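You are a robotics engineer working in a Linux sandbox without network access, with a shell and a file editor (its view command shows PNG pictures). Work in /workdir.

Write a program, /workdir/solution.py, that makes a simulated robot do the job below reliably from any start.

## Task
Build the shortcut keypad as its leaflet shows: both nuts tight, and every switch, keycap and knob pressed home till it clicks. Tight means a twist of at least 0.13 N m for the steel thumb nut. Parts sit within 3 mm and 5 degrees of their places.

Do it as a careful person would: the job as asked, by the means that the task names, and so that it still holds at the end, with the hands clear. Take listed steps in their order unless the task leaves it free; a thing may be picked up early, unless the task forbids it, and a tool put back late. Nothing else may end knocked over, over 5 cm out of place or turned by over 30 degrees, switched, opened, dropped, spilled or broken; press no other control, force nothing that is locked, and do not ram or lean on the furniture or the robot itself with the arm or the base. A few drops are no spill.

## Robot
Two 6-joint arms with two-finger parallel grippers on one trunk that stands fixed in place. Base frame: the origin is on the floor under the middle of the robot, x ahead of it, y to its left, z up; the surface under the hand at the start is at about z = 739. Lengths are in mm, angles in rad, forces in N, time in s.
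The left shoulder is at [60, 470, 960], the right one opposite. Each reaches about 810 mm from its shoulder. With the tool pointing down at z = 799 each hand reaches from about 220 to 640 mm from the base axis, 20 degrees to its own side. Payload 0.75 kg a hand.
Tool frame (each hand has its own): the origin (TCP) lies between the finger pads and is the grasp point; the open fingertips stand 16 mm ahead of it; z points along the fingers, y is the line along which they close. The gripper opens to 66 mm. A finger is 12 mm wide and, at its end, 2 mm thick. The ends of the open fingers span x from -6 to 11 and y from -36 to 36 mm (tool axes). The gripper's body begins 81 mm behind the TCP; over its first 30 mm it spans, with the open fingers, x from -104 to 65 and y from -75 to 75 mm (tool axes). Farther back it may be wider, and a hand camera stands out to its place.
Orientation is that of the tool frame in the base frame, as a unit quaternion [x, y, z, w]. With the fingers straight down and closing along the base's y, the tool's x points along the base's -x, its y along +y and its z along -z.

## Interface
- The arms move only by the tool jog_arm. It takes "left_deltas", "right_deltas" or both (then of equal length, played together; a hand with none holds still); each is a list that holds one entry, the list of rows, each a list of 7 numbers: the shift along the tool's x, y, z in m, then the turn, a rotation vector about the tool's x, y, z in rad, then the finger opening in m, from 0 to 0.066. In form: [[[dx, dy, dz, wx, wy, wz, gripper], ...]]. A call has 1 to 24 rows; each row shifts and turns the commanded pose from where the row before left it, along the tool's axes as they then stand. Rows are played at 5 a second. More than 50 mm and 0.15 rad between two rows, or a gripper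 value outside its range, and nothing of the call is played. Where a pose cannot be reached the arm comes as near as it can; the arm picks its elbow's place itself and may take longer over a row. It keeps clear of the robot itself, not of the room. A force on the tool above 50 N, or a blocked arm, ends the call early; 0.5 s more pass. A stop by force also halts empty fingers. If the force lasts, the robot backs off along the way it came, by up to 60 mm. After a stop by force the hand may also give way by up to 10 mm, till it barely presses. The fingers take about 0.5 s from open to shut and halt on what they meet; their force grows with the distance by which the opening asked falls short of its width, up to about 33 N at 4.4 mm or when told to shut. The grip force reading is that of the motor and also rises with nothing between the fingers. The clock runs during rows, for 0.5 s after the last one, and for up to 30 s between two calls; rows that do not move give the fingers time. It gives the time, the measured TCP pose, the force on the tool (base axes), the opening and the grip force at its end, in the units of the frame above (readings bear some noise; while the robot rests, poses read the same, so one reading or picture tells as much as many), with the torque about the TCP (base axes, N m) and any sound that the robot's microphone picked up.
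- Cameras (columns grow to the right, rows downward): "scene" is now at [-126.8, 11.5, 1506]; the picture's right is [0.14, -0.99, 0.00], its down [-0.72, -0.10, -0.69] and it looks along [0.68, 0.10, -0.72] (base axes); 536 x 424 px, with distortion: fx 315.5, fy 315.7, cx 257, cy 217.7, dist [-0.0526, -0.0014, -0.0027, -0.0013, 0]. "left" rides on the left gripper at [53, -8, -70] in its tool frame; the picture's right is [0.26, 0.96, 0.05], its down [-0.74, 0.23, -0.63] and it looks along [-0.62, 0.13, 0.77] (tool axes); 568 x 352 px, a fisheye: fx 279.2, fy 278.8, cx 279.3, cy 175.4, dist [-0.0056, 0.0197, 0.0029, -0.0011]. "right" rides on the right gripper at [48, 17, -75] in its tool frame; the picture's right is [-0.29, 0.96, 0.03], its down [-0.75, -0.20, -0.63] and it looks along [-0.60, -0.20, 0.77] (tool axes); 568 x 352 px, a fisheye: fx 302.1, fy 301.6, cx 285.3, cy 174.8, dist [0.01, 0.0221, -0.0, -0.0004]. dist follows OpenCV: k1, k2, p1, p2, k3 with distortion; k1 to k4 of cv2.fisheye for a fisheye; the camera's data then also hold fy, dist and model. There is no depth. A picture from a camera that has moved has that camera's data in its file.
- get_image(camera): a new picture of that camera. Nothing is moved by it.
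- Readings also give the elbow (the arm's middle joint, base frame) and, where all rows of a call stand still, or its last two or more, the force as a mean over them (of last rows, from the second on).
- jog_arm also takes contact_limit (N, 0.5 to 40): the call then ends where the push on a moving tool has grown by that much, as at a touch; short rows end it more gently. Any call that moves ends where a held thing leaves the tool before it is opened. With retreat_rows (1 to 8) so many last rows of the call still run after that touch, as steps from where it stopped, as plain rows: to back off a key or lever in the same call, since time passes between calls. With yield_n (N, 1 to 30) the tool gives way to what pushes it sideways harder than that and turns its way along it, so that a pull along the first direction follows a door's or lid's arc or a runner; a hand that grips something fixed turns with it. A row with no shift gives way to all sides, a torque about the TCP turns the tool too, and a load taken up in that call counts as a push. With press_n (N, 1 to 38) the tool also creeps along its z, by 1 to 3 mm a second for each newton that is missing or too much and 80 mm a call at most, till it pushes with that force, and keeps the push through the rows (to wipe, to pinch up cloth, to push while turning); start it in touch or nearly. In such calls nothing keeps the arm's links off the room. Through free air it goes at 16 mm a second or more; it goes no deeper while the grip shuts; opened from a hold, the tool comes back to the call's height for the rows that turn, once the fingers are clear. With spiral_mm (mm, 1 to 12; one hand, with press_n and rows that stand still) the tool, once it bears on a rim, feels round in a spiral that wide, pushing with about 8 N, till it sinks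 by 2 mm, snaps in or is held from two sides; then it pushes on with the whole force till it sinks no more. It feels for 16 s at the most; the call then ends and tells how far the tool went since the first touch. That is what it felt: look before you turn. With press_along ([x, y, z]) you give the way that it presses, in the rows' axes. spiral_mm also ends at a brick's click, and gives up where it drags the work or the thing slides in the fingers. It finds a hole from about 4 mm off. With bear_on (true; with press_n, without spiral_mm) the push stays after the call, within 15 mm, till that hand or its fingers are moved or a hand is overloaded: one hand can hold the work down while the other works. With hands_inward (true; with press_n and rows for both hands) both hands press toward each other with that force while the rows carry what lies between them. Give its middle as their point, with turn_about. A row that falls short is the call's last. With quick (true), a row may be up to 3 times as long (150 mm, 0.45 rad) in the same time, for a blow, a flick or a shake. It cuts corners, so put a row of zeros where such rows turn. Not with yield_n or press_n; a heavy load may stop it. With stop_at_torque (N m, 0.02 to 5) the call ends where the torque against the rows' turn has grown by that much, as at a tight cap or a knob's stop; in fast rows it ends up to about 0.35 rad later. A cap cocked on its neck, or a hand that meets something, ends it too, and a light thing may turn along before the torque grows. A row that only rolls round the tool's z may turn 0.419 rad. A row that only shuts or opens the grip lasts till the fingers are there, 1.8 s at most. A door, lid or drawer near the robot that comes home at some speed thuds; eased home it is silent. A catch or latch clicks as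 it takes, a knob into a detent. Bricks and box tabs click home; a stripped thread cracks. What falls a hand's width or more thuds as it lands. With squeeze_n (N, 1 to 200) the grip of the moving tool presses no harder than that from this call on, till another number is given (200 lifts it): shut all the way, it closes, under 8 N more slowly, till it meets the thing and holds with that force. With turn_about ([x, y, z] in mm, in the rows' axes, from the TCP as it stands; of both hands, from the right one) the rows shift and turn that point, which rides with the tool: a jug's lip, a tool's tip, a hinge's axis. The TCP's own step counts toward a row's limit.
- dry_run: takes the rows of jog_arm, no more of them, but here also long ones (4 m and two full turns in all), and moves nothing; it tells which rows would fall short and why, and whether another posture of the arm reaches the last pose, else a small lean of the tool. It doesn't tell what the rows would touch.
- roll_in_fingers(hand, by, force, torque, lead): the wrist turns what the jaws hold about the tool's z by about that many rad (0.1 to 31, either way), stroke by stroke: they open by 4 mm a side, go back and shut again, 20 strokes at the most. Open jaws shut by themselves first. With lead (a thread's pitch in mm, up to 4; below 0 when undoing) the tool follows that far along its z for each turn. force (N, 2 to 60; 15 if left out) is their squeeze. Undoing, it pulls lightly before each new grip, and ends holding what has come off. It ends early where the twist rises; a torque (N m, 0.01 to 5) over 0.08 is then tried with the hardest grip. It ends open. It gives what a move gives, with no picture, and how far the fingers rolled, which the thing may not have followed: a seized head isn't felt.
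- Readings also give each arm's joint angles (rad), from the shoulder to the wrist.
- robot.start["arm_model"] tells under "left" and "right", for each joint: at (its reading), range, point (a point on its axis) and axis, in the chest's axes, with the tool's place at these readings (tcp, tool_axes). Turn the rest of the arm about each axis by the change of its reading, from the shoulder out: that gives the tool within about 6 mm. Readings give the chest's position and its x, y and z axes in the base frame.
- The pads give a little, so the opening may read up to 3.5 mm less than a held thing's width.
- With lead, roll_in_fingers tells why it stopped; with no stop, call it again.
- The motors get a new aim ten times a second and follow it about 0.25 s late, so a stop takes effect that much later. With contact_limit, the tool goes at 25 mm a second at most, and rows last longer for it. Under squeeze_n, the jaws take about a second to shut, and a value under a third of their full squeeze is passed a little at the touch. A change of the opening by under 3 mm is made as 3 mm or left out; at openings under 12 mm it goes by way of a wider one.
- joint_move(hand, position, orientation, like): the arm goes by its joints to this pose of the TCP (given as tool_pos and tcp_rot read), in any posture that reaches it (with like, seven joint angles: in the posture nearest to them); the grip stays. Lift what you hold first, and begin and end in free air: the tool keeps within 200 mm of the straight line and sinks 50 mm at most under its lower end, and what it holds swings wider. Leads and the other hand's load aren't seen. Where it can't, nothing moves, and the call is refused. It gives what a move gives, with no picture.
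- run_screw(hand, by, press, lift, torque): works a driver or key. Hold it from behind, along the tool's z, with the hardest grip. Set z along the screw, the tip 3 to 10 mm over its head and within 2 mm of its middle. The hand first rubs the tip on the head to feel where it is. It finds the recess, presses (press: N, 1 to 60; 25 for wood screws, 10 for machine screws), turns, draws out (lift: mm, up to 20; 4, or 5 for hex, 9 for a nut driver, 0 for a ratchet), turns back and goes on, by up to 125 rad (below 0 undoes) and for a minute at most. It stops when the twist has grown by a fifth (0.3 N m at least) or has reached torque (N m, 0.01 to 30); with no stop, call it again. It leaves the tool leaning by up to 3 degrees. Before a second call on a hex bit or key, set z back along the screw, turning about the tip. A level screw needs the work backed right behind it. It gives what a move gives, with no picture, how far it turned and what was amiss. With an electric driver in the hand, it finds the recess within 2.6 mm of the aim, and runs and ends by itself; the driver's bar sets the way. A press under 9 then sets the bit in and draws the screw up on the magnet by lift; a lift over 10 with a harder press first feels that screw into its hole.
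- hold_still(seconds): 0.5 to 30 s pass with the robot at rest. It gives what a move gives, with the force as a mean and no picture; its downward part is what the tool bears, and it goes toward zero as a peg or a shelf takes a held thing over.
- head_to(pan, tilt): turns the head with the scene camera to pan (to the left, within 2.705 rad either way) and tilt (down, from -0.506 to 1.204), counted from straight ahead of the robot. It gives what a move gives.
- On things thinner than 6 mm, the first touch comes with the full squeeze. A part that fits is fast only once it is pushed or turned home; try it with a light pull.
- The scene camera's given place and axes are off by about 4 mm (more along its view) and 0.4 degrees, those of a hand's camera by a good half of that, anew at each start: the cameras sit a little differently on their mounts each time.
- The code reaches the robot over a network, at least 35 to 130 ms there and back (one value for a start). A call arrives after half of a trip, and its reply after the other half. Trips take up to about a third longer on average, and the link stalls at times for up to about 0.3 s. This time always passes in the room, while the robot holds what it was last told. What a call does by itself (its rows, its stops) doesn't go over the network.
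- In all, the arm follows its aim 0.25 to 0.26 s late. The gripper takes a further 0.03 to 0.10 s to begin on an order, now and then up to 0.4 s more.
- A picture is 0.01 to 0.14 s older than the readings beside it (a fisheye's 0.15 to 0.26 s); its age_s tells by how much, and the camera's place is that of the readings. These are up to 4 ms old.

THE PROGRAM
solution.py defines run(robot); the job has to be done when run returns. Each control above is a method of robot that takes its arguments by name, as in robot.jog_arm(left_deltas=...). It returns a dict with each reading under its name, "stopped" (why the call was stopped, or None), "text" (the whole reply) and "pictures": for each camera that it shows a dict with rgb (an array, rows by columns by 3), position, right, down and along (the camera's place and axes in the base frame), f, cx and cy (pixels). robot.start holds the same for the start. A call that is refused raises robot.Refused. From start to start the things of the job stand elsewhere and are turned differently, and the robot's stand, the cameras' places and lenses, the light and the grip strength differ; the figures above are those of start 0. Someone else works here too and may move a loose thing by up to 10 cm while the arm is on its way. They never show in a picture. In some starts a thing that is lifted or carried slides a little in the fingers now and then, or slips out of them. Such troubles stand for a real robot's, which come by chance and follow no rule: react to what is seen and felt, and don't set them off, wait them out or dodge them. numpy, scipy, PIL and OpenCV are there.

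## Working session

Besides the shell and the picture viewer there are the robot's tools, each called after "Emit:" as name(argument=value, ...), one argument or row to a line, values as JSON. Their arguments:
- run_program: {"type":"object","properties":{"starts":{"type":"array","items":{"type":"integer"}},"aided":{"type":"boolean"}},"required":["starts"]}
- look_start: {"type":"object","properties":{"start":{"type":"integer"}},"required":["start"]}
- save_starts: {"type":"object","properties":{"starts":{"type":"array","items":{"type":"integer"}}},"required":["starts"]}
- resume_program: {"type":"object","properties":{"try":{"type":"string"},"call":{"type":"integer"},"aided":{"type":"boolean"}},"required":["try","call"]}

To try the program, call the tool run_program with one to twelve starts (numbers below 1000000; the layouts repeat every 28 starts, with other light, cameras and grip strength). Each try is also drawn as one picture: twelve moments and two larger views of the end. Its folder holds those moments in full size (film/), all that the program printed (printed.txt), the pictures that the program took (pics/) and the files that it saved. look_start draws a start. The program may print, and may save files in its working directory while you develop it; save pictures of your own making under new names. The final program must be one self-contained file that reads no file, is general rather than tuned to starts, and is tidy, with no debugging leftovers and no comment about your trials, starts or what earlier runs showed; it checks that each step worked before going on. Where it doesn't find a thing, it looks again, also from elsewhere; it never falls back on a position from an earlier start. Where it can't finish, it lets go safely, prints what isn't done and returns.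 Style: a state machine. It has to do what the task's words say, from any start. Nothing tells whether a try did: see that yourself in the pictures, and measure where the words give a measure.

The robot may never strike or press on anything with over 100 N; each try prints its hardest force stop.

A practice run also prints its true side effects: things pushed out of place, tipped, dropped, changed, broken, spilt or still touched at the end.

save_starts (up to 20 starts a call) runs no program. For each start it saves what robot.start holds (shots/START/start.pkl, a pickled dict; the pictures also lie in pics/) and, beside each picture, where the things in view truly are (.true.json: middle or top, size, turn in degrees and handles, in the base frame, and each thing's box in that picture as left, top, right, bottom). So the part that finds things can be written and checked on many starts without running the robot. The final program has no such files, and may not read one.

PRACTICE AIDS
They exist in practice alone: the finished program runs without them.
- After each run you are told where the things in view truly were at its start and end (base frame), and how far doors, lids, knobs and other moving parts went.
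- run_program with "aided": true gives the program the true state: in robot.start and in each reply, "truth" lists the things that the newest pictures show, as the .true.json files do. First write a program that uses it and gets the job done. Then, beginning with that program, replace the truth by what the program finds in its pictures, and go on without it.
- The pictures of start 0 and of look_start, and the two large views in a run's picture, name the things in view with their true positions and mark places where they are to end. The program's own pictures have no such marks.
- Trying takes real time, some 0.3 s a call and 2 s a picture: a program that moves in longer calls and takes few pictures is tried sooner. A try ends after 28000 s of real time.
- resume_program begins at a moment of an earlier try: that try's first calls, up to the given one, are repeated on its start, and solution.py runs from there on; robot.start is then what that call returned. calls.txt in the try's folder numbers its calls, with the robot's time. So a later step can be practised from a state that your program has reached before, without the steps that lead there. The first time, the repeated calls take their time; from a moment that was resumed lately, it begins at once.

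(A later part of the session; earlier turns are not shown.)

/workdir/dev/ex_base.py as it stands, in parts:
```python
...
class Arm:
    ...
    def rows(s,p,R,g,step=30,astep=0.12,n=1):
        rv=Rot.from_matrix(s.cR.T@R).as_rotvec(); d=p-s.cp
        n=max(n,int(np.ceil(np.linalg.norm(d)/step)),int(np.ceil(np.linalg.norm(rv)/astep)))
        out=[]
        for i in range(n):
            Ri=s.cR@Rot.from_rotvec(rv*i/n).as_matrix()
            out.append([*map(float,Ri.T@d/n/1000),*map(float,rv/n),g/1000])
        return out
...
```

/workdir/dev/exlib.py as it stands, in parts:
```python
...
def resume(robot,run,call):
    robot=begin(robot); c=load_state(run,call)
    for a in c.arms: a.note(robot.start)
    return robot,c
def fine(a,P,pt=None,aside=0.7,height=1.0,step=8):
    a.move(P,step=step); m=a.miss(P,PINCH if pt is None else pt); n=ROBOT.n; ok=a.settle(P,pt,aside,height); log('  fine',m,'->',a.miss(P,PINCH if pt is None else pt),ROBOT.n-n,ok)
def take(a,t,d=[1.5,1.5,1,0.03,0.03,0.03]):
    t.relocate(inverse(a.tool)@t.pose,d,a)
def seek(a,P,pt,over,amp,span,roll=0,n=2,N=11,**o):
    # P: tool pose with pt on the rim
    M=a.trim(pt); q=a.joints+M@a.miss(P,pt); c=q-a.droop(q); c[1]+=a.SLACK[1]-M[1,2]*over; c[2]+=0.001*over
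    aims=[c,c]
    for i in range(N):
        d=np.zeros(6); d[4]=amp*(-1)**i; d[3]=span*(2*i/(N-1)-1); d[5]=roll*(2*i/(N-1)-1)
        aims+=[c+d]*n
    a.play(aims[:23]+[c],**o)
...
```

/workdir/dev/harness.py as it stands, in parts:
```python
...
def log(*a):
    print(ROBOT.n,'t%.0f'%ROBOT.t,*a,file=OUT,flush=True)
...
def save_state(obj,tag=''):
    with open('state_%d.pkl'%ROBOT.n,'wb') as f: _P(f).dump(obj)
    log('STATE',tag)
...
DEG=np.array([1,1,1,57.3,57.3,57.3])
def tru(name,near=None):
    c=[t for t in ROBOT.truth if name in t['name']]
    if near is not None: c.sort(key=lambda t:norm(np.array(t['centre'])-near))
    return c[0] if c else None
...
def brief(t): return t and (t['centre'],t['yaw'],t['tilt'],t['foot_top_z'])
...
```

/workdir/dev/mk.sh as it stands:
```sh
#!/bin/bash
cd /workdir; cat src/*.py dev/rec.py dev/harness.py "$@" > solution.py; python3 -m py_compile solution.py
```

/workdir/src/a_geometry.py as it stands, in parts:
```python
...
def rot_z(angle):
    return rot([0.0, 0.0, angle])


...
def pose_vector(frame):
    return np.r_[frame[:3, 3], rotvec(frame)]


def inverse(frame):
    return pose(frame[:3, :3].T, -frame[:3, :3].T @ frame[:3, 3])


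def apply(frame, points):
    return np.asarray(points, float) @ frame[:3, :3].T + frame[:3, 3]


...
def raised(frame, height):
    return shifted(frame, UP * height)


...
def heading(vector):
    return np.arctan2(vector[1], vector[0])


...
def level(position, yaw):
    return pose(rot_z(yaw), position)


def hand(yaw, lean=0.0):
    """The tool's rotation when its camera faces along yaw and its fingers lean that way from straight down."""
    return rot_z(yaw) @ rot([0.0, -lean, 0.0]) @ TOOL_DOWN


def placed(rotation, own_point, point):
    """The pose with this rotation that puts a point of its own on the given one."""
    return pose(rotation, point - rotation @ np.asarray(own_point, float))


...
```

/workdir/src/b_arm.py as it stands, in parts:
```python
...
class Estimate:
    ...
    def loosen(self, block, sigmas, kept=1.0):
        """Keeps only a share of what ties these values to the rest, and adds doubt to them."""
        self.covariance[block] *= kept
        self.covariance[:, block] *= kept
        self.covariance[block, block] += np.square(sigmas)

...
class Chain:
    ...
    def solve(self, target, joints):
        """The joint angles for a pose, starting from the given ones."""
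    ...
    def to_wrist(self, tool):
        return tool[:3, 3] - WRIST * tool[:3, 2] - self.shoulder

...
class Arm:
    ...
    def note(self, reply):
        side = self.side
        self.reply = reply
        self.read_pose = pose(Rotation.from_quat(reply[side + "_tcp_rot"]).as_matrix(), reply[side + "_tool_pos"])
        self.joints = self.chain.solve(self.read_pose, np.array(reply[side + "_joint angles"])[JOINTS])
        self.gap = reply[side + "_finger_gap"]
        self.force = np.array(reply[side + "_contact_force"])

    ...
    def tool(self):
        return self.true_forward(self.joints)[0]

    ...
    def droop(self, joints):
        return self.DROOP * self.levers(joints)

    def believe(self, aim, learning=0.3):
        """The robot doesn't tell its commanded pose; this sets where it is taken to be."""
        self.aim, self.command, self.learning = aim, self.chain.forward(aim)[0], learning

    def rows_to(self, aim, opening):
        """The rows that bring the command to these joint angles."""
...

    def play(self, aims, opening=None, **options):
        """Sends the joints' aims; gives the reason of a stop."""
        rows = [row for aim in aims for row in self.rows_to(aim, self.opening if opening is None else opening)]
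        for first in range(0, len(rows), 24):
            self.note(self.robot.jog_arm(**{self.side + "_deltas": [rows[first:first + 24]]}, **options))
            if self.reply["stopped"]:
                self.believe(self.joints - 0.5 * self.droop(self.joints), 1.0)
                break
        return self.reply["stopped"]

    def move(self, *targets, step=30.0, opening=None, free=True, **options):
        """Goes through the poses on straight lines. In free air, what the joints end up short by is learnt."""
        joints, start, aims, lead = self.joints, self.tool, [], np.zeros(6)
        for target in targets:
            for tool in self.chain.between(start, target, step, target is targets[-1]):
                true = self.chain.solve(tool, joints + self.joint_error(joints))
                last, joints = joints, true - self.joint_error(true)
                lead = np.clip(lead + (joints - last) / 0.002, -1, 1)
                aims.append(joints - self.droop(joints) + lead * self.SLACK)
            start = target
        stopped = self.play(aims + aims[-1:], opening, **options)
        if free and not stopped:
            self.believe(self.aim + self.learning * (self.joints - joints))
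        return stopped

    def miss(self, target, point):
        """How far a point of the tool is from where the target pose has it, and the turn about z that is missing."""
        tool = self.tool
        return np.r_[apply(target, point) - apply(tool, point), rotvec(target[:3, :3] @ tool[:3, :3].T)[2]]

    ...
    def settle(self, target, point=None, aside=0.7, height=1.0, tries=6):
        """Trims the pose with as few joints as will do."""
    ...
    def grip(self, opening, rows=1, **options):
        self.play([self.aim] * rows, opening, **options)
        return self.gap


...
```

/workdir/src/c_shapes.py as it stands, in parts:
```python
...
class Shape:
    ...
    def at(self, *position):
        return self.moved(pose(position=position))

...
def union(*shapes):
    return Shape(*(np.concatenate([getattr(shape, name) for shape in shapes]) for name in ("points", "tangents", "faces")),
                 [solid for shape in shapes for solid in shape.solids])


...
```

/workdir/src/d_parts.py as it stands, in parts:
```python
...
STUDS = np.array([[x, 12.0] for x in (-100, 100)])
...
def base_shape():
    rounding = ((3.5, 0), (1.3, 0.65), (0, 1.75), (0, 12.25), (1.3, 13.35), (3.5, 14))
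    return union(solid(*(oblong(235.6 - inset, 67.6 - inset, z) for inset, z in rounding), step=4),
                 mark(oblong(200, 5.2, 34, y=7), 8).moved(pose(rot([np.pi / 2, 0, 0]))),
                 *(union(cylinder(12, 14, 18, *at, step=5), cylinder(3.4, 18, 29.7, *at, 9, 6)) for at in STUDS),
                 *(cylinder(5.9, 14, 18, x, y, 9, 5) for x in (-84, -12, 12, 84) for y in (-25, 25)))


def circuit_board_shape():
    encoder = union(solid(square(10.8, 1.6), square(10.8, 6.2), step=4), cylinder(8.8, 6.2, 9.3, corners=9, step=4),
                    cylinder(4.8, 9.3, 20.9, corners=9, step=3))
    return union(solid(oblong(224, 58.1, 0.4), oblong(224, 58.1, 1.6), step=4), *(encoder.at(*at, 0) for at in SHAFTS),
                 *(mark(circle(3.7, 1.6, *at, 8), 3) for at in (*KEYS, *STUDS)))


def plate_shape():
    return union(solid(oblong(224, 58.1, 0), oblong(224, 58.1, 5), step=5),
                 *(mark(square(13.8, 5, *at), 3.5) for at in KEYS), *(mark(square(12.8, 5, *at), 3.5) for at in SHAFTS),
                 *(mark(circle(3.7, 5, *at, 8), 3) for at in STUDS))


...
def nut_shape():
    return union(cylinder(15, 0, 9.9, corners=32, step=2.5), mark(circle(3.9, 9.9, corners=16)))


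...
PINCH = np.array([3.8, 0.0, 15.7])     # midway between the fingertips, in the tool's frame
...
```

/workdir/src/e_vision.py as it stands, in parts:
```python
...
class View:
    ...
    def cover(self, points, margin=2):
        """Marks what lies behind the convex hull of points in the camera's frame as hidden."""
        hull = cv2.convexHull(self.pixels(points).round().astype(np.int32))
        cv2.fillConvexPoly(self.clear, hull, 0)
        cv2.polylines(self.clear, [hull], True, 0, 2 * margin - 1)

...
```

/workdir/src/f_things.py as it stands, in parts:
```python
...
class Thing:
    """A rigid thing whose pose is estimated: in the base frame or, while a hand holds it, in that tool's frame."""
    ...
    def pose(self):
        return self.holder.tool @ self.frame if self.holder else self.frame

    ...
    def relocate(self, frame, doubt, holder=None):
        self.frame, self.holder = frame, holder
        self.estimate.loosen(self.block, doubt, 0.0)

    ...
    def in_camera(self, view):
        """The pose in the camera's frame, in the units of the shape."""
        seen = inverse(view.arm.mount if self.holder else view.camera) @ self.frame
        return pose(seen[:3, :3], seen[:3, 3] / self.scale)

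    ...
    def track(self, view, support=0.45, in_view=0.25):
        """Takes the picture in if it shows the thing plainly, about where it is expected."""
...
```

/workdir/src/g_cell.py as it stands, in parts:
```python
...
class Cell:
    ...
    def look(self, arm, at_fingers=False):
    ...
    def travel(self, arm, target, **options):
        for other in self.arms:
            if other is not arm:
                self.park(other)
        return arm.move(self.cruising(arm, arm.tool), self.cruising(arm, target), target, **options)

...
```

View /workdir/tmp/m.png

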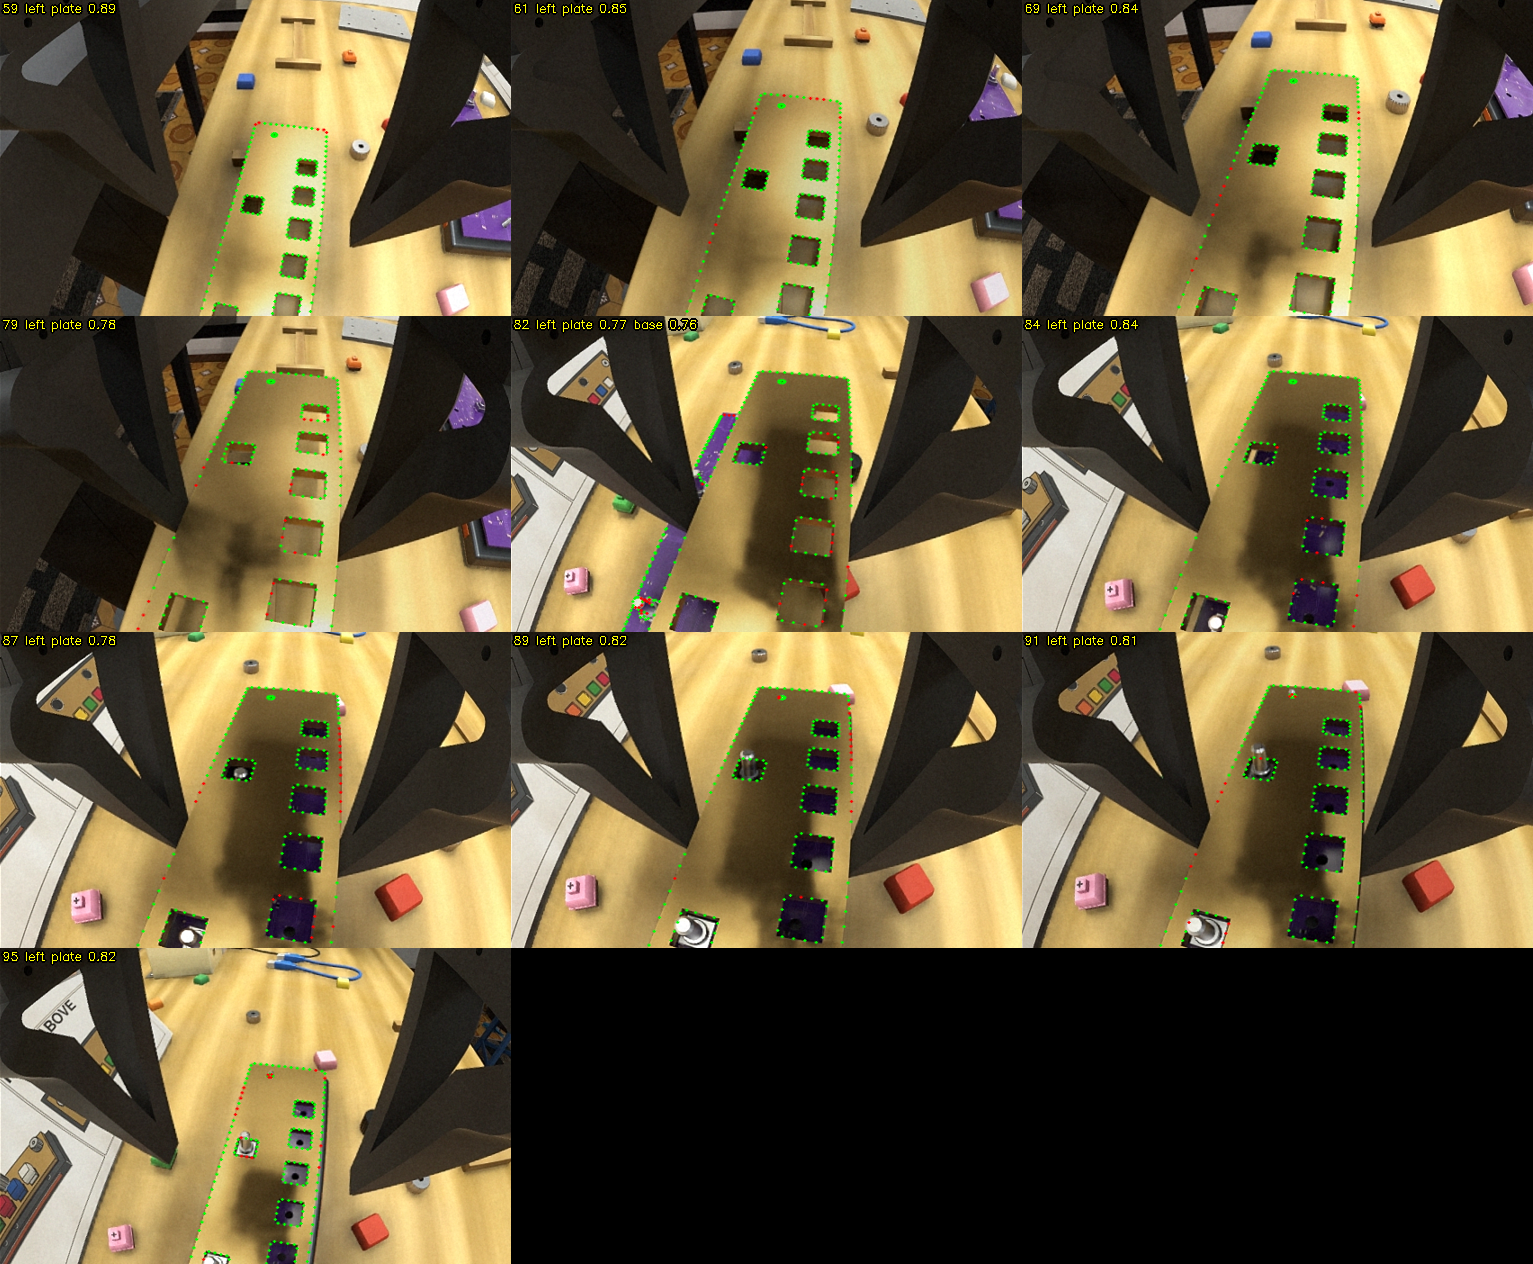

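```bash
cd /workdir && cat >> dev/exlib.py <<'EOF'
def part(c,name,shape,x,y,yaw):
    t=Thing(shape,level([x,y,c.bench],np.radians(yaw)),c.estimate,[4,4,1,1e-3,1e-3,0.06]); t.name=name; return t
def pick(c,a,b,g,opening=34):
    G=lambda:b.pose@g
    c.travel(a,raised(G(),50),opening=opening); b.track(c.look(a))
    a.move(raised(G(),18),step=12); b.track(c.look(a))
    fine(a,G(),None,1.0,1.0); b.track(c.look(a)); log('miss',a.miss(G(),PINCH))
    a.grip(0); log('gap',a.gap); take(a,b)
    a.move(raised(a.tool,40),step=10); b.track(c.look(a)); log(brief(tru(b.name,b.pose[:3,3])),pose_vector(inverse(b.frame)@inverse(g))*DEG)
def offset(b,T): return pose_vector(inverse(T)@b.pose)*DEG
def see(c,a,b):
    v=c.look(a); b.loosen([.3,.3,.3,.02,.02,.02]); b.track(v,0.4,0.15); v.cover(apply(b.in_camera(v),b.shape.points)); c.keypad.loosen([.5,.5,0,0,0,.005]); c.keypad.track(v,0.4,0.05)
EOF
cat > dev/ex10.py <<'EOF'
def run(robot):
    robot,c=resume(robot,'024_start23',95)
    k=c.keypad
    k.shape=union(base_shape(),plate_shape().at(0,0,19.6),circuit_board_shape().at(0,0,18)); k.loosen([2,2,0,0,0,.02])
    a=c.arms[0]; k.track(c.look(a))
    b=part(c,'nut',nut_shape(),337,6,-50)
    g=placed(hand(0),[1,0,15.7],np.array([0,0,3.0]))
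    pick(c,a,b,g); save_state(c,'nut held')
    T=lambda h:k.at(*STUDS[0],h)@pose(rot_z(0.3))
    S=lambda h:T(h)@inverse(b.frame)
    c.travel(a,S(45)); see(c,a,b)
    fine(a,S(33),b.frame[:3,3]); see(c,a,b); log(offset(b,T(29.7))); save_state(c,'nut over')
    for i in range(4):
        if offset(b,T(29.7))[2]<-1.8: break
        seek(a,S(29.7),b.frame[:3,3],2+0.5*i,0.008,0.008*(-1)**i)
        see(c,a,b); log('r',i,offset(b,T(29.7)),brief(tru('nut',b.pose[:3,3])),brief(tru('base')),a.force); save_state(c,'seek')
    for i in range(2):
        r=robot.roll_in_fingers(hand=a.side,by=10,torque=0.18,lead=0.7); a.note(r); log(r['text'])
        see(c,a,b); log('r',i,offset(b,T(29.7)),tru('nut',b.pose[:3,3]),brief(tru('base')),a.force)
EOF
dev/mk.sh dev/exlib.py dev/ex10.py
```

```text
(no output)
```

Emit:
resume_program(
  try="024_start23",
  call=95,
  aided=true,
)

```text
start 23: the program ran to its end; ended at 291 s after 29 calls; force stops 0; side effects: the hand isn't clear of kp plate; picture: runs/025_start23/film.png
truly, at the start (base frame, mm): keypad base middle [439.0, 34.0, 740.0], turned -96.0 degrees; keypad circuit board middle [286.0, 196.0, 745.0], turned -91.0 degrees; switch plate middle [274.0, -90.0, 738.0], turned 86.0 degrees; steel thumb nut middle [465.0, -176.0, 730.0], turned 103.0 degrees; steel thumb nut middle [337.0, 6.0, 730.0], turned -118.0 degrees; orange key switch middle [344.0, 145.0, 734.0], turned -85.0 degrees; yellow key switch middle [565.0, 349.0, 734.0], turned -6.0 degrees; green key switch middle [507.0, -1.0, 734.0], turned 175.0 degrees; red key switch middle [518.0, 255.0, 734.0], turned -116.0 degrees; blue key switch middle [467.0, 182.0, 734.0], turned -90.0 degrees; white key switch middle [530.0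, 328.0, 734.0], turned -31.0 degrees; pink keycap middle [394.0, -108.0, 730.0], turned 105.0 degrees; orange keycap middle [597.0, -216.0, 730.0], turned -142.0 degrees; yellow keycap middle [352.0, -275.0, 730.0], turned 172.0 degrees; green keycap middle [552.0, -283.0, 730.0], turned -28.0 degrees; red keycap middle [373.0, 38.0, 730.0], turned -64.0 degrees
truly, at the end (base frame, mm): keypad base middle [436.0, 37.0, 740.0], turned -94.0 degrees; keypad circuit board middle [436.0, 37.0, 753.0], turned -94.0 degrees; switch plate middle [436.0, 37.0, 747.0], turned -94.0 degrees; steel thumb nut middle [454.0, 132.0, 758.0], turned -4.0 degrees; pink key switch middle [520.0, 59.0, 734.0], turned 24.0 degrees; orange key switch middle [344.0, 145.0, 734.0], turned -85.0 degrees; green key switch middle [507.0, -1.0, 734.0], turned 175.0 degrees; red key switch middle [518.0, 255.0, 734.0], turned -116.0 degrees; blue key switch middle [467.0, 182.0, 734.0], turned -90.0 degrees; pink keycap middle [394.0, -108.0, 730.0], turned 105.0 degrees; yellow keycap middle [352.0, -275.0, 730.0], turned 172.0 degrees; red keycap middle [373.0, 38.0, 730.0], turned -64.0 degrees; blue keycap middle [232.0, 90.0, 730.0], turned 92.0 degrees; white keycap middle [517.0, 104.0, 730.0], turned 66.0 degrees; black knob middle [364.0, -38.0, 733.0], turned 119.0 degrees; black knob middle [503.0, 172.0, 733.0], turned -58.0 degrees
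```

```bash
cd /workdir && cat runs/025_*/out.txt; tail -5 runs/025_*/printed.txt; python3 dev/show.py '025_*' 4 0.66 1-200
```

```text
96 t0    fit base s0.63 v0.63 m1.5 [ 0.46 -0.17  0.65 -0.03 -0.08  0.54]
98 t162    fit nut s0.79 v1.00 m2.5 [-8.67 -1.38 -1.67 -0.01  0.09  2.24]
100 t164    fit nut s0.68 v1.00 m1.6 [ 0.06  0.05 -1.34  0.    0.04 -1.31]
103 t167   fine [-0.01 -0.12 -1.44 -0.01] -> [ 0.36 -0.61 -0.3   0.  ] 2 True
104 t167    fit nut s0.63 v1.00 m2.0 [ 0.2  -0.03  0.77 -0.02 -0.    0.57]
104 t167 miss [ 0.5  -0.69  0.25  0.01]
105 t168 gap 13.9
107 t170    fit nut s0.66 v0.62 m1.9 [-1.11  0.23  1.66  0.86  1.38  0.  ]
107 t170 ([335.0, 10.0, 763.0], -119.0, 1, [758.0, 768.0]) [ 0.21 -0.23 -1.92 -0.83 -1.15 -0.64]
107 t170 STATE nut held
109 t174    fit nut s0.77 v0.65 m1.1 [-0.15  0.23  0.08 -0.82  0.26 -0.02]
109 t174    fit base s0.65 v0.28 m1.8 [-0.55 -1.24 -0.19 -0.04  0.06  0.24]
111 t176   fine [-0.74  0.7  -1.85  0.  ] -> [-0.29  0.23 -0.41  0.  ] 1 True
112 t176    fit nut s0.79 v0.65 m0.6 [-0.06  0.05  0.2   0.57  0.06 -0.01]
112 t176    fit base s0.70 v0.24 m0.8 [ 0.08 -0.3   0.15 -0.01  0.04 -0.09]
112 t176 [0.4  0.61 3.88 0.89 0.07 0.06]
112 t176 STATE nut over
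114 t182    fit nut s0.78 v0.66 m0.9 [-0.11  0.02 -0.06 -0.04  1.13 -0.02]
114 t182    fit base s0.66 v0.24 m1.2 [-0.33 -0.47  0.03  0.01 -0.01  0.14]
114 t182 r 0 [-0.02  0.2  -1.41  0.44  1.36 -0.03] ([459.0, 127.0, 758.0], -149.0, 0, [753.0, 763.0]) ([438.0, 33.0, 740.0], -96.0, 0, [725.0, 754.0]) [-4.2  4.4  4.3]
114 t182 STATE seek
116 t188    fit nut s0.77 v0.66 m0.2 [-0.   -0.01  0.01 -0.23 -0.23 -0.  ]
116 t188    fit base s0.64 v0.24 m1.0 [-0.46 -0.23  0.01  0.   -0.01  0.1 ]
116 t188 r 1 [-0.03  0.18 -1.52  0.21  1.34 -0.15] ([459.0, 128.0, 758.0], -149.0, 0, [753.0, 763.0]) ([438.0, 33.0, 740.0], -96.0, 0, [725.0, 754.0]) [ 0.7 -0.4  4.9]
116 t188 STATE seek
118 t193    fit nut s0.77 v0.62 m0.3 [-0.02 -0.06  0.08 -0.41 -0.05 -0.01]
118 t193    fit base s0.40 v0.24 m5.8 [-3.06 -0.55 -0.14  0.02 -0.11  0.15]
118 t193 r 2 [-0.59 -0.49 -1.69 -0.37  1.44  0.09] ([458.0, 128.0, 758.0], -149.0, 0, [753.0, 763.0]) ([438.0, 34.0, 740.0], -95.0, 0, [725.0, 754.0]) [-0.5  0.8  3.9]
118 t193 STATE seek
120 t199    fit nut s0.79 v0.60 m0.3 [-0.04 -0.02  0.12 -0.17 -0.19 -0.  ]
120 t199    fit base s0.65 v0.24 m0.9 [-0.3  -0.59 -0.03  0.01 -0.01  0.02]
120 t199 r 3 [-0.06  0.07 -1.57 -0.41  1.35 -0.05] ([458.0, 128.0, 758.0], -149.0, 0, [753.0, 763.0]) ([438.0, 34.0, 740.0], -95.0, 0, [725.0, 754.0]) [-5.9  5.5  3.4]
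120 t199 STATE seek
121 t226    >> fingers rolled: 1.972 | strokes: 5 | stopped: the arm has no room for the strokes
121 t226 t: 225.9
left_tool_pos: [455.5, 120.8, 774.1]
left_tcp_rot: [0.977, -0.206, 0.014, 0.045]
left_contact_force: [-1.2, -0.5, 0.4]
left_torque: [-0.16, -0.04, 0.1]
left_finger_gap: 14.6
left_gripper_force: 16.4
left_joint angles: [0.698, 0.798, 0.0, 1.311, 0.08, 0.965, -2.902]
left_elbow: [255.9, 304.9, 1126.9]
right_tool_pos: [304.4, -478.8, 898.3]
right_tcp_rot: [-0.047, 0.998, -0.04, 0.003]
right_contact_force: [7.0, 1.0, -1.3]
right_torque: [0.09, -0.14, -0.04]
right_finger_gap: 66.1
right_gripper_force: 0.0
right_joint angles: [0.03, -0.215, 0.0, 2.381, -0.098, 0.97, -0.01]
right_elbow: [55.0, -469.9, 1266.0]
chest position: [-0.2, -0.1, 959.9]
chest axes: [[1.0, 0.0, 0.0], [0.0, 1.0, 0.0], [0.0, 0.0, 1.0]]
head pan, tilt: [-0.14, 1.031]
fingers rolled: 1.972
strokes: 5
stopped: the arm has no room for the strokes
122 t226    fit nut s0.71 v0.69 m3.2 [-0.66 -0.25 -0.98 -0.2  -0.37  0.45]
122 t226    fit base s0.62 v0.56 m2.9 [ 1.34  0.49  1.28  0.02 -0.22 -0.38]
122 t226 r 0 [  -0.26   -0.18   -1.32    1.26    1.52 -129.12] {'name': 'steel thumb nut', 'centre': [459.0, 127.0, 758.0], 'size': [15.0, 15.0, 10.0], 'yaw': 101.0, 'tilt': 0, 'foot_top_z': [753.0, 763.0]} ([438.0, 33.0, 740.0], -96.0, 0, [725.0, 754.0]) [-1.2 -0.5  0.4]
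123 t291    >> fingers rolled: 1.85 | strokes: 5
123 t291 t: 291.2
left_tool_pos: [453.6, 124.0, 771.4]
left_tcp_rot: [0.988, -0.152, 0.008, 0.039]
left_contact_force: [5.3, -3.6, -0.2]
left_mean force: [3.2, -2.83, 0.54]
left_torque: [0.15, 0.16, -0.06]
left_finger_gap: 65.9
left_gripper_force: 0.0
left_joint angles: [0.7, 0.799, 0.0, 1.319, 0.07, 0.969, -2.786]
left_elbow: [255.9, 304.9, 1126.9]
right_tool_pos: [304.3, -478.8, 898.3]
right_tcp_rot: [-0.047, 0.998, -0.04, 0.003]
right_contact_force: [6.0, 0.0, -2.0]
right_mean force: [5.83, 1.02, -1.86]
right_torque: [0.05, -0.13, -0.04]
right_finger_gap: 66.1
right_gripper_force: 0.1
right_joint angles: [0.03, -0.215, 0.0, 2.381, -0.098, 0.97, -0.01]
right_elbow: [54.1, -469.9, 1266.0]
chest position: [-0.2, -0.1, 959.9]
chest axes: [[1.0, 0.0, 0.0], [0.0, 1.0, 0.0], [0.0, 0.0, 1.0]]
head pan, tilt: [-0.14, 1.031]
fingers rolled: 1.85
strokes: 5
124 t291    fit nut s0.34 v1.00 m7.5 [ 1.76 -0.11  1.77 -0.45  3.65  0.01]
124 t291    fit base s0.40 v0.57 m6.8 [-2.16 -2.81 -0.51 -0.03  0.11  0.99]
124 t291 r 1 [  -4.29   -1.54   -3.62    0.24    2.06 -122.77] {'name': 'steel thumb nut', 'centre': [454.0, 132.0, 758.0], 'size': [15.0, 15.0, 10.0], 'yaw': -4.0, 'tilt': 0, 'foot_top_z': [753.0, 763.0]} ([436.0, 37.0, 740.0], -94.0, 0, [725.0, 754.0]) [ 5.3 -3.6 -0.2]
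[96, 98, 100, 104, 107, 109, 112, 114, 116, 118, 120, 122, 124]
```

View /workdir/tmp/m.png

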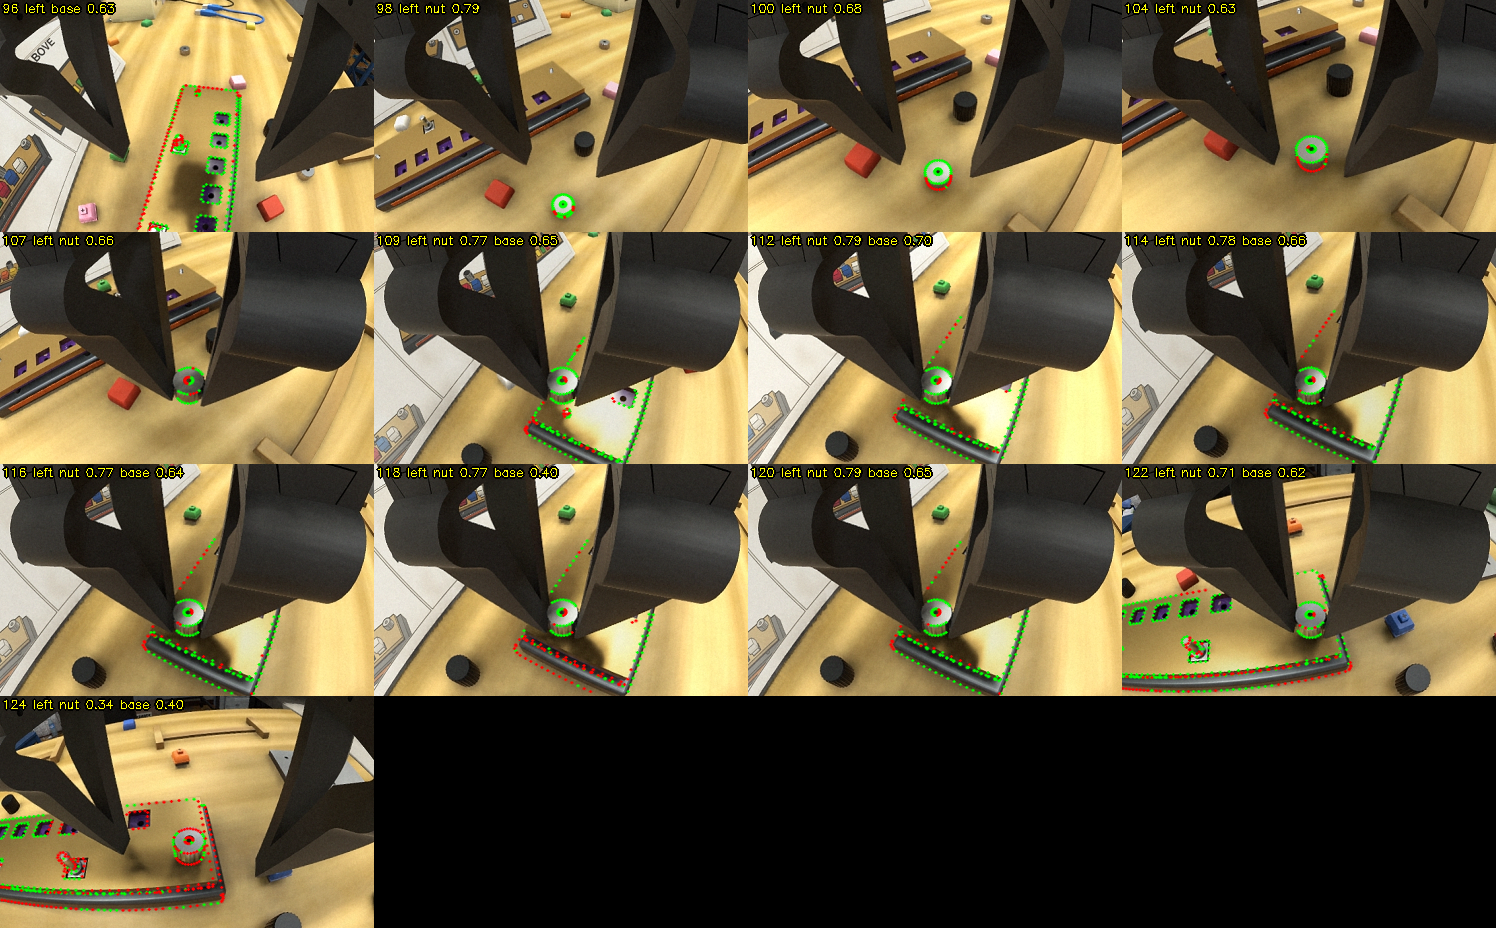

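```bash
cd /workdir && cat > dev/ex10.py <<'EOF'
def twist(a): return a.read_pose[:3,2]@a.reply[a.side+'_torque']
def run(robot):
    robot,c=resume(robot,'025_start23',114)
    k=c.keypad; a=c.arms[0]; b=[o for o in c.estimate.owners if getattr(o,'name','')=='nut'][0]
    be=heading(a.chain.to_wrist(a.tool)); pt=np.array([1,0,15.7])
    H=lambda roll,h:placed(hand(be+roll),pt,k.at(*STUDS[0],h)[:3,3])
    def rep(*s): log(*s,'twist %.2f lag %.1f'%(twist(a),1e3*(a.aim[5]-a.joints[5])),a.force,a.gap,brief(tru('nut',H(0,30)[:3,3])),brief(tru('base')))
    h=31.5
    for i in range(6):
        a.grip(24); a.move(H(0,h),H(2.5,h),step=34); k.loosen([1,1,0,0,0,.01]); v=c.look(a); k.track(v,0.4,0.05)
        b.relocate(k.at(*STUDS[0],h-3),[.5,.5,1,.01,.01,.01]); b.track(v); o=offset(b,k.at(*STUDS[0],24.6)); log('nut',o); h=24.6+o[2]+3
        a.settle(H(2.5,h),pt); a.grip(0); rep('gripped'); save_state(c,'stroke')
        for r in (0,-2.5):
            s=a.move(H(r,h-0.5),step=30,free=False,stop_at_torque=0.12); c.look(a); rep(i,r,s)
            if s: break
        if s: break
EOF
dev/mk.sh dev/exlib.py dev/ex10.py
```

```text
(no output)
```

Emit:
resume_program(
  try="025_start23",
  call=114,
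  aided=true,
)

```text
start 23: the program ran to its end; ended at 361 s after 87 calls; force stops 0; side effects: kp nut is still touched; picture: runs/026_start23/film.png
truly, at the start (base frame, mm): keypad base middle [439.0, 34.0, 740.0], turned -96.0 degrees; keypad circuit board middle [286.0, 196.0, 745.0], turned -91.0 degrees; switch plate middle [274.0, -90.0, 738.0], turned 86.0 degrees; steel thumb nut middle [465.0, -176.0, 730.0], turned 103.0 degrees; steel thumb nut middle [337.0, 6.0, 730.0], turned -118.0 degrees; orange key switch middle [344.0, 145.0, 734.0], turned -85.0 degrees; yellow key switch middle [565.0, 349.0, 734.0], turned -6.0 degrees; green key switch middle [507.0, -1.0, 734.0], turned 175.0 degrees; red key switch middle [518.0, 255.0, 734.0], turned -116.0 degrees; blue key switch middle [467.0, 182.0, 734.0], turned -90.0 degrees; white key switch middle [530.0, 328.0, 734.0], turned -31.0 degrees; pink keycap middle [394.0, -108.0, 730.0], turned 105.0 degrees; orange keycap middle [597.0, -216.0, 730.0], turned -142.0 degrees; yellow keycap middle [352.0, -275.0, 730.0], turned 172.0 degrees; green keycap middle [552.0, -283.0, 730.0], turned -28.0 degrees; red keycap middle [373.0, 38.0, 730.0], turned -64.0 degrees
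truly, at the end (base frame, mm): keypad base middle [437.0, 26.0, 740.0], turned -96.0 degrees; keypad circuit board middle [437.0, 25.0, 753.0], turned -96.0 degrees; switch plate middle [437.0, 25.0, 747.0], turned -96.0 degrees; steel thumb nut middle [465.0, -176.0, 730.0], turned 103.0 degrees; steel thumb nut middle [459.0, 120.0, 755.0], turned -72.0 degrees; pink key switch middle [520.0, 59.0, 734.0], turned 24.0 degrees; orange key switch middle [344.0, 145.0, 734.0], turned -85.0 degrees; green key switch middle [507.0, -1.0, 734.0], turned 175.0 degrees; red key switch middle [518.0, 255.0, 734.0], turned -116.0 degrees; blue key switch middle [467.0, 182.0, 734.0], turned -90.0 degrees; pink keycap middle [394.0, -108.0, 730.0], turned 105.0 degrees; yellow keycap middle [352.0, -275.0, 730.0], turned 172.0 degrees; red keycap middle [373.0, 38.0, 730.0], turned -64.0 degrees; blue keycap middle [232.0, 90.0, 730.0], turned 92.0 degrees; white keycap middle [517.0, 104.0, 730.0], turned 66.0 degrees; black knob middle [364.0, -38.0, 733.0], turned 119.0 degrees
```

```bash
cd /workdir && cat runs/026_*/out.txt; tail -5 runs/026_*/printed.txt
```

```text
118 t190    fit base s0.63 v0.19 m1.2 [ 0.32 -1.26  0.2  -0.04 -0.03 -0.25]
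118 t190    fit nut s0.52 v1.00 m0.7 [-0.49 -0.1   0.1   0.15  0.06  0.  ]
118 t190 nut [-0.47 -0.1   3.84  0.15  0.04  0.01]
124 t196 gripped twist 0.00 lag -4.7 [ 0.2 -0.7 -0.8] 13.7 ([459.0, 127.0, 758.0], -149.0, 0, [753.0, 763.0]) ([438.0, 33.0, 740.0], -95.0, 0, [725.0, 754.0])
124 t196 STATE stroke
127 t202 0 0 None twist -0.04 lag -2.8 [-3.   3.4  0.2] 13.7 ([460.0, 126.0, 759.0], 68.0, 0, [754.0, 763.0]) ([438.0, 32.0, 740.0], -96.0, 0, [725.0, 755.0])
130 t208 0 -2.5 None twist -0.05 lag 2.8 [11.8 -8.6 -4.1] 13.7 ([460.0, 126.0, 758.0], -75.0, 0, [753.0, 762.0]) ([438.0, 32.0, 740.0], -96.0, 0, [725.0, 754.0])
134 t219    fit base s0.55 v0.19 m1.2 [ 1.35  0.31  0.16  0.02 -0.04  0.11]
134 t219    fit nut s0.57 v1.00 m1.4 [-0.13  0.91 -0.42  0.12 -0.3  -0.  ]
134 t219 nut [-0.12  0.87  3.25  0.08 -0.29 -0.02]
141 t226 gripped twist 0.00 lag -0.0 [-4.7  4.5 -0.1] 13.7 ([460.0, 126.0, 758.0], -76.0, 0, [753.0, 762.0]) ([438.0, 32.0, 740.0], -96.0, 0, [725.0, 754.0])
141 t226 STATE stroke
144 t234 1 0 None twist -0.04 lag -1.8 [-9.2  9.4  2.5] 13.7 ([462.0, 124.0, 757.0], 141.0, 0, [753.0, 762.0]) ([439.0, 30.0, 740.0], -97.0, 0, [725.0, 754.0])
147 t243 1 -2.5 None twist -0.05 lag -1.0 [11.7 -8.5 -2.5] 13.7 ([461.0, 124.0, 757.0], -2.0, 0, [752.0, 762.0]) ([439.0, 30.0, 740.0], -97.0, 0, [725.0, 754.0])
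151 t254    fit base s0.59 v0.19 m2.2 [ 1.84  0.9   0.28  0.05 -0.04 -0.84]
151 t254    fit nut s0.62 v1.00 m0.8 [-0.14  0.47 -0.18  0.18 -0.16 -0.  ]
151 t254 nut [-0.13  0.45  2.92  0.15 -0.15 -0.01]
155 t258 gripped twist -0.06 lag -2.8 [1.  0.1 0.2] 13.9 ([461.0, 124.0, 757.0], -2.0, 0, [752.0, 762.0]) ([439.0, 30.0, 740.0], -96.0, 0, [725.0, 754.0])
155 t258 STATE stroke
158 t266 2 0 None twist -0.08 lag -4.2 [-4.1  4.2 -0.4] 13.9 ([462.0, 122.0, 758.0], -146.0, 1, [753.0, 763.0]) ([439.0, 29.0, 740.0], -97.0, 1, [725.0, 756.0])
161 t272 2 -2.5 None twist 0.01 lag -0.3 [11.7 -7.9 -5. ] 13.9 ([462.0, 122.0, 757.0], 70.0, 0, [752.0, 762.0]) ([439.0, 28.0, 740.0], -97.0, 0, [725.0, 754.0])
165 t283    fit base s0.63 v0.20 m1.7 [ 1.44  0.95  0.34  0.06 -0.05 -0.53]
165 t283    fit nut s0.60 v1.00 m0.5 [ 0.1   0.15 -0.15  0.21 -0.1  -0.01]
165 t283 nut [ 0.1   0.15  2.65  0.19 -0.1  -0.02]
169 t287 gripped twist -0.03 lag 1.7 [ 2.8 -1.5 -0.2] 13.9 ([462.0, 122.0, 757.0], 69.0, 0, [752.0, 761.0]) ([439.0, 29.0, 740.0], -97.0, 0, [725.0, 754.0])
169 t287 STATE stroke
172 t293 3 0 None twist -0.00 lag 0.4 [-5.5  5.8  0.2] 13.9 ([462.0, 122.0, 758.0], -74.0, 1, [753.0, 763.0]) ([439.0, 28.0, 740.0], -97.0, 1, [725.0, 756.0])
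175 t300 3 -2.5 None twist -0.02 lag -4.4 [ 1.2  0.5 -0.4] 13.9 ([460.0, 123.0, 756.0], 143.0, 0, [751.0, 761.0]) ([438.0, 29.0, 740.0], -96.0, 0, [725.0, 754.0])
179 t311    fit base s0.62 v0.20 m1.1 [ 0.62 -0.67  0.03 -0.05 -0.02  0.48]
179 t311    fit nut s0.57 v0.99 m0.4 [-0.17  0.13  0.03  0.07 -0.17 -0.  ]
179 t311 nut [-0.16  0.13  2.56  0.07 -0.17 -0.01]
183 t315 gripped twist 0.01 lag 3.9 [-5.3  4.  -0.3] 13.9 ([460.0, 123.0, 756.0], 142.0, 0, [751.0, 761.0]) ([438.0, 29.0, 740.0], -96.0, 0, [725.0, 754.0])
183 t315 STATE stroke
186 t324 4 0 None twist 0.02 lag -3.6 [-4.4  5.1  0.3] 13.9 ([462.0, 121.0, 756.0], -1.0, 1, [751.0, 761.0]) ([439.0, 27.0, 740.0], -97.0, 1, [725.0, 755.0])
189 t331 4 -2.5 None twist -0.00 lag -0.8 [10.4 -9.2 -2.7] 13.9 ([460.0, 121.0, 755.0], -145.0, 0, [751.0, 760.0]) ([438.0, 27.0, 740.0], -97.0, 0, [725.0, 754.0])
193 t341    fit base s0.57 v0.19 m1.6 [ 1.68 -0.62 -0.07 -0.02 -0.04  0.23]
193 t341    fit nut s0.62 v1.00 m1.7 [-0.19  0.92 -1.04  0.12 -0.11 -0.  ]
193 t341 nut [-0.19  0.88  1.44  0.07 -0.11 -0.01]
195 t343 gripped twist 0.01 lag -7.4 [ 3.9 -1.2  1.2] 13.9 ([460.0, 121.0, 755.0], -145.0, 0, [751.0, 760.0]) ([438.0, 27.0, 740.0], -96.0, 0, [725.0, 754.0])
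195 t343 STATE stroke
198 t353 5 0 None twist -0.01 lag 2.1 [-1.   1.2 -1.5] 13.9 ([460.0, 119.0, 756.0], 71.0, 1, [751.0, 761.0]) ([438.0, 25.0, 740.0], -97.0, 1, [725.0, 756.0])
201 t361 5 -2.5 None twist 0.00 lag -0.0 [11.1 -9.8 -4.1] 13.9 ([459.0, 120.0, 755.0], -72.0, 0, [750.0, 760.0]) ([437.0, 26.0, 740.0], -96.0, 0, [725.0, 754.0])
```

```bash
cd /workdir && python3 - <<'EOF'
s=open('src/b_arm.py').read()
old=s[s.index("    def play(self"):s.index("    def move(self")]
new='''    def send(self, rows, **options):
        """Plays the rows; gives the reason of a stop."""
        for first in range(0, len(rows), 24):
            self.note(self.robot.jog_arm(**{self.side + "_deltas": [rows[first:first + 24]]}, **options))
            if self.reply["stopped"]:
                self.believe(self.joints - 0.5 * self.droop(self.joints), 1.0)
                break
        return self.reply["stopped"]

    def play(self, aims, opening=None, **options):
        opening = self.opening if opening is None else opening
        return self.send([row for aim in aims for row in self.rows_to(aim, opening)], **options)

    def roll_rows(self, angle, opening, step=0.41):
        """The rows that roll the tool about its z, which the last joint does alone."""
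        count = max(1, int(np.ceil(abs(angle) / step)))
        turn, self.opening = round(angle / count, 4), opening
        self.believe(self.chain.solve(self.command @ pose(rot_z(count * turn)),
                                      self.aim - np.eye(6)[5] * self.chain.sign * count * turn), self.learning)
        return [[0, 0, 0, 0, 0, turn, opening / 1000]] * count

'''
open('src/b_arm.py','w').write(s.replace(old,new))
EOF
cat > dev/ex10.py <<'EOF'
def twist(a): return a.read_pose[:3,2]@a.reply[a.side+'_torque']
def run(robot):
    robot,c=resume(robot,'026_start23',195)
    k=c.keypad; a=c.arms[0]; b=[o for o in c.estimate.owners if getattr(o,'name','')=='nut'][0]
    def rep(*s): log(*s,'twist %.2f lag %.1f q %.3f'%(twist(a),1e3*(a.aim[5]-a.joints[5]),a.joints[5]),a.tool[:3,3],a.gap,brief(tru('nut',a.tool[:3,3])),brief(tru('base')))
    a.send(a.roll_rows(5,0)); c.look(a); rep()
    a.send(a.roll_rows(0,24)+a.roll_rows(-5,24)+a.roll_rows(0,24)*2+a.roll_rows(0,0)); c.look(a); rep(); save_state(c,'stroke')
    for i in range(16):
        a.send(a.roll_rows(0.3,0,0.1)+a.roll_rows(0,0)*2); c.look(a); rep()
        if twist(a)>0.2 or abs(tru('base')['yaw']+96)>8: break
EOF
dev/mk.sh dev/exlib.py dev/ex10.py
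```

```text
(no output)
```

Emit:
resume_program(
  try="026_start23",
  call=195,
  aided=true,
)

```text
start 23: the program ran to its end; ended at 378 s after 36 calls; force stops 0; side effects: kp nut is still touched; picture: runs/027_start23/film.png
truly, at the start (base frame, mm): keypad base middle [439.0, 34.0, 740.0], turned -96.0 degrees; keypad circuit board middle [286.0, 196.0, 745.0], turned -91.0 degrees; switch plate middle [274.0, -90.0, 738.0], turned 86.0 degrees; steel thumb nut middle [465.0, -176.0, 730.0], turned 103.0 degrees; steel thumb nut middle [337.0, 6.0, 730.0], turned -118.0 degrees; orange key switch middle [344.0, 145.0, 734.0], turned -85.0 degrees; yellow key switch middle [565.0, 349.0, 734.0], turned -6.0 degrees; green key switch middle [507.0, -1.0, 734.0], turned 175.0 degrees; red key switch middle [518.0, 255.0, 734.0], turned -116.0 degrees; blue key switch middle [467.0, 182.0, 734.0], turned -90.0 degrees; white key switch middle [530.0, 328.0, 734.0], turned -31.0 degrees; pink keycap middle [394.0, -108.0, 730.0], turned 105.0 degrees; orange keycap middle [597.0, -216.0, 730.0], turned -142.0 degrees; yellow keycap middle [352.0, -275.0, 730.0], turned 172.0 degrees; green keycap middle [552.0, -283.0, 730.0], turned -28.0 degrees; red keycap middle [373.0, 38.0, 730.0], turned -64.0 degrees
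truly, at the end (base frame, mm): keypad base middle [437.0, 27.0, 740.0], turned -96.0 degrees; keypad circuit board middle [436.0, 27.0, 754.0], turned -96.0 degrees; switch plate middle [436.0, 27.0, 748.0], turned -96.0 degrees; steel thumb nut middle [465.0, -176.0, 730.0], turned 103.0 degrees; steel thumb nut middle [458.0, 121.0, 755.0], turned 11.0 degrees; pink key switch middle [520.0, 59.0, 734.0], turned 24.0 degrees; orange key switch middle [344.0, 145.0, 734.0], turned -85.0 degrees; green key switch middle [507.0, -1.0, 734.0], turned 175.0 degrees; blue key switch middle [467.0, 182.0, 734.0], turned -90.0 degrees; pink keycap middle [394.0, -108.0, 730.0], turned 105.0 degrees; yellow keycap middle [352.0, -275.0, 730.0], turned 172.0 degrees; red keycap middle [373.0, 38.0, 730.0], turned -64.0 degrees; blue keycap middle [232.0, 90.0, 730.0], turned 92.0 degrees; white keycap middle [517.0, 104.0, 730.0], turned 66.0 degrees; black knob middle [364.0, -38.0, 733.0], turned 119.0 degrees; black knob middle [503.0, 172.0, 733.0], turned -58.0 degrees
```

```bash
cd /workdir && cat runs/027_*/out.txt; tail -5 runs/027_*/printed.txt
```

```text
197 t346 twist -0.08 lag -5.8 q -2.472 [450.38 128.68 768.74] 13.9 ([459.0, 121.0, 755.0], -72.0, 1, [751.0, 760.0]) ([437.0, 27.0, 740.0], -96.0, 1, [725.0, 755.0])
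199 t351 twist 0.01 lag 2.9 q 2.518 [450.57 127.94 768.87] 13.7 ([459.0, 121.0, 755.0], -72.0, 0, [750.0, 760.0]) ([437.0, 27.0, 740.0], -96.0, 0, [725.0, 754.0])
199 t351 STATE stroke
201 t353 twist -0.01 lag 1.6 q 2.220 [450.61 127.96 768.88] 13.7 ([459.0, 121.0, 755.0], -90.0, 0, [750.0, 760.0]) ([437.0, 27.0, 740.0], -96.0, 0, [725.0, 754.0])
203 t354 twist -0.07 lag -2.5 q 1.924 [450.53 127.94 768.83] 13.7 ([459.0, 121.0, 755.0], -107.0, 0, [750.0, 760.0]) ([437.0, 27.0, 740.0], -96.0, 0, [725.0, 754.0])
205 t356 twist -0.05 lag 2.8 q 1.618 [450.8  127.89 768.73] 13.7 ([460.0, 121.0, 755.0], -124.0, 0, [750.0, 760.0]) ([437.0, 27.0, 740.0], -96.0, 0, [725.0, 754.0])
207 t358 twist 0.01 lag 4.9 q 1.316 [450.98 127.92 768.96] 13.7 ([460.0, 121.0, 755.0], -141.0, 0, [750.0, 760.0]) ([438.0, 27.0, 740.0], -97.0, 0, [725.0, 754.0])
209 t360 twist -0.01 lag -3.1 q 1.024 [451.18 127.99 768.8 ] 13.7 ([460.0, 121.0, 755.0], -158.0, 0, [750.0, 760.0]) ([438.0, 27.0, 740.0], -97.0, 0, [725.0, 754.0])
211 t361 twist -0.00 lag 0.3 q 0.721 [451.48 128.39 769.04] 13.7 ([460.0, 121.0, 755.0], -176.0, 0, [750.0, 760.0]) ([438.0, 27.0, 740.0], -97.0, 0, [725.0, 754.0])
213 t363 twist -0.02 lag 3.0 q 0.418 [451.71 128.38 768.85] 13.7 ([461.0, 120.0, 755.0], 167.0, 0, [750.0, 760.0]) ([438.0, 27.0, 740.0], -97.0, 0, [725.0, 754.0])
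215 t364 twist -0.03 lag -2.8 q 0.124 [451.71 128.64 768.97] 13.7 ([461.0, 120.0, 755.0], 150.0, 0, [750.0, 760.0]) ([438.0, 27.0, 740.0], -97.0, 0, [725.0, 754.0])
217 t366 twist -0.07 lag -5.4 q -0.173 [451.23 128.65 769.15] 13.7 ([460.0, 120.0, 755.0], 133.0, 0, [750.0, 760.0]) ([438.0, 26.0, 740.0], -97.0, 0, [725.0, 754.0])
219 t368 twist -0.08 lag -4.2 q -0.474 [451.39 128.54 769.01] 13.7 ([460.0, 120.0, 755.0], 115.0, 0, [750.0, 760.0]) ([437.0, 26.0, 740.0], -97.0, 0, [725.0, 755.0])
221 t370 twist -0.06 lag -8.8 q -0.769 [451.21 128.61 768.99] 13.7 ([460.0, 120.0, 755.0], 98.0, 1, [750.0, 760.0]) ([437.0, 26.0, 740.0], -97.0, 1, [725.0, 755.0])
223 t371 twist -0.04 lag -3.5 q -1.074 [451.18 128.76 769.22] 13.7 ([459.0, 120.0, 755.0], 81.0, 1, [750.0, 760.0]) ([437.0, 26.0, 740.0], -97.0, 1, [725.0, 755.0])
225 t373 twist -0.00 lag -1.6 q -1.376 [450.83 129.2  768.97] 13.7 ([458.0, 121.0, 755.0], 63.0, 1, [750.0, 760.0]) ([437.0, 27.0, 740.0], -96.0, 1, [725.0, 755.0])
227 t375 twist -0.07 lag -7.4 q -1.670 [450.51 129.18 769.09] 13.7 ([458.0, 121.0, 755.0], 46.0, 1, [750.0, 760.0]) ([437.0, 27.0, 740.0], -96.0, 1, [725.0, 755.0])
229 t376 twist -0.09 lag -3.1 q -1.975 [450.75 129.01 768.9 ] 13.7 ([458.0, 121.0, 755.0], 29.0, 1, [750.0, 760.0]) ([437.0, 27.0, 740.0], -96.0, 1, [725.0, 755.0])
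231 t378 twist 0.01 lag 3.5 q -2.281 [450.78 128.93 769.05] 13.7 ([458.0, 121.0, 755.0], 11.0, 1, [750.0, 760.0]) ([437.0, 27.0, 740.0], -96.0, 1, [725.0, 755.0])
```

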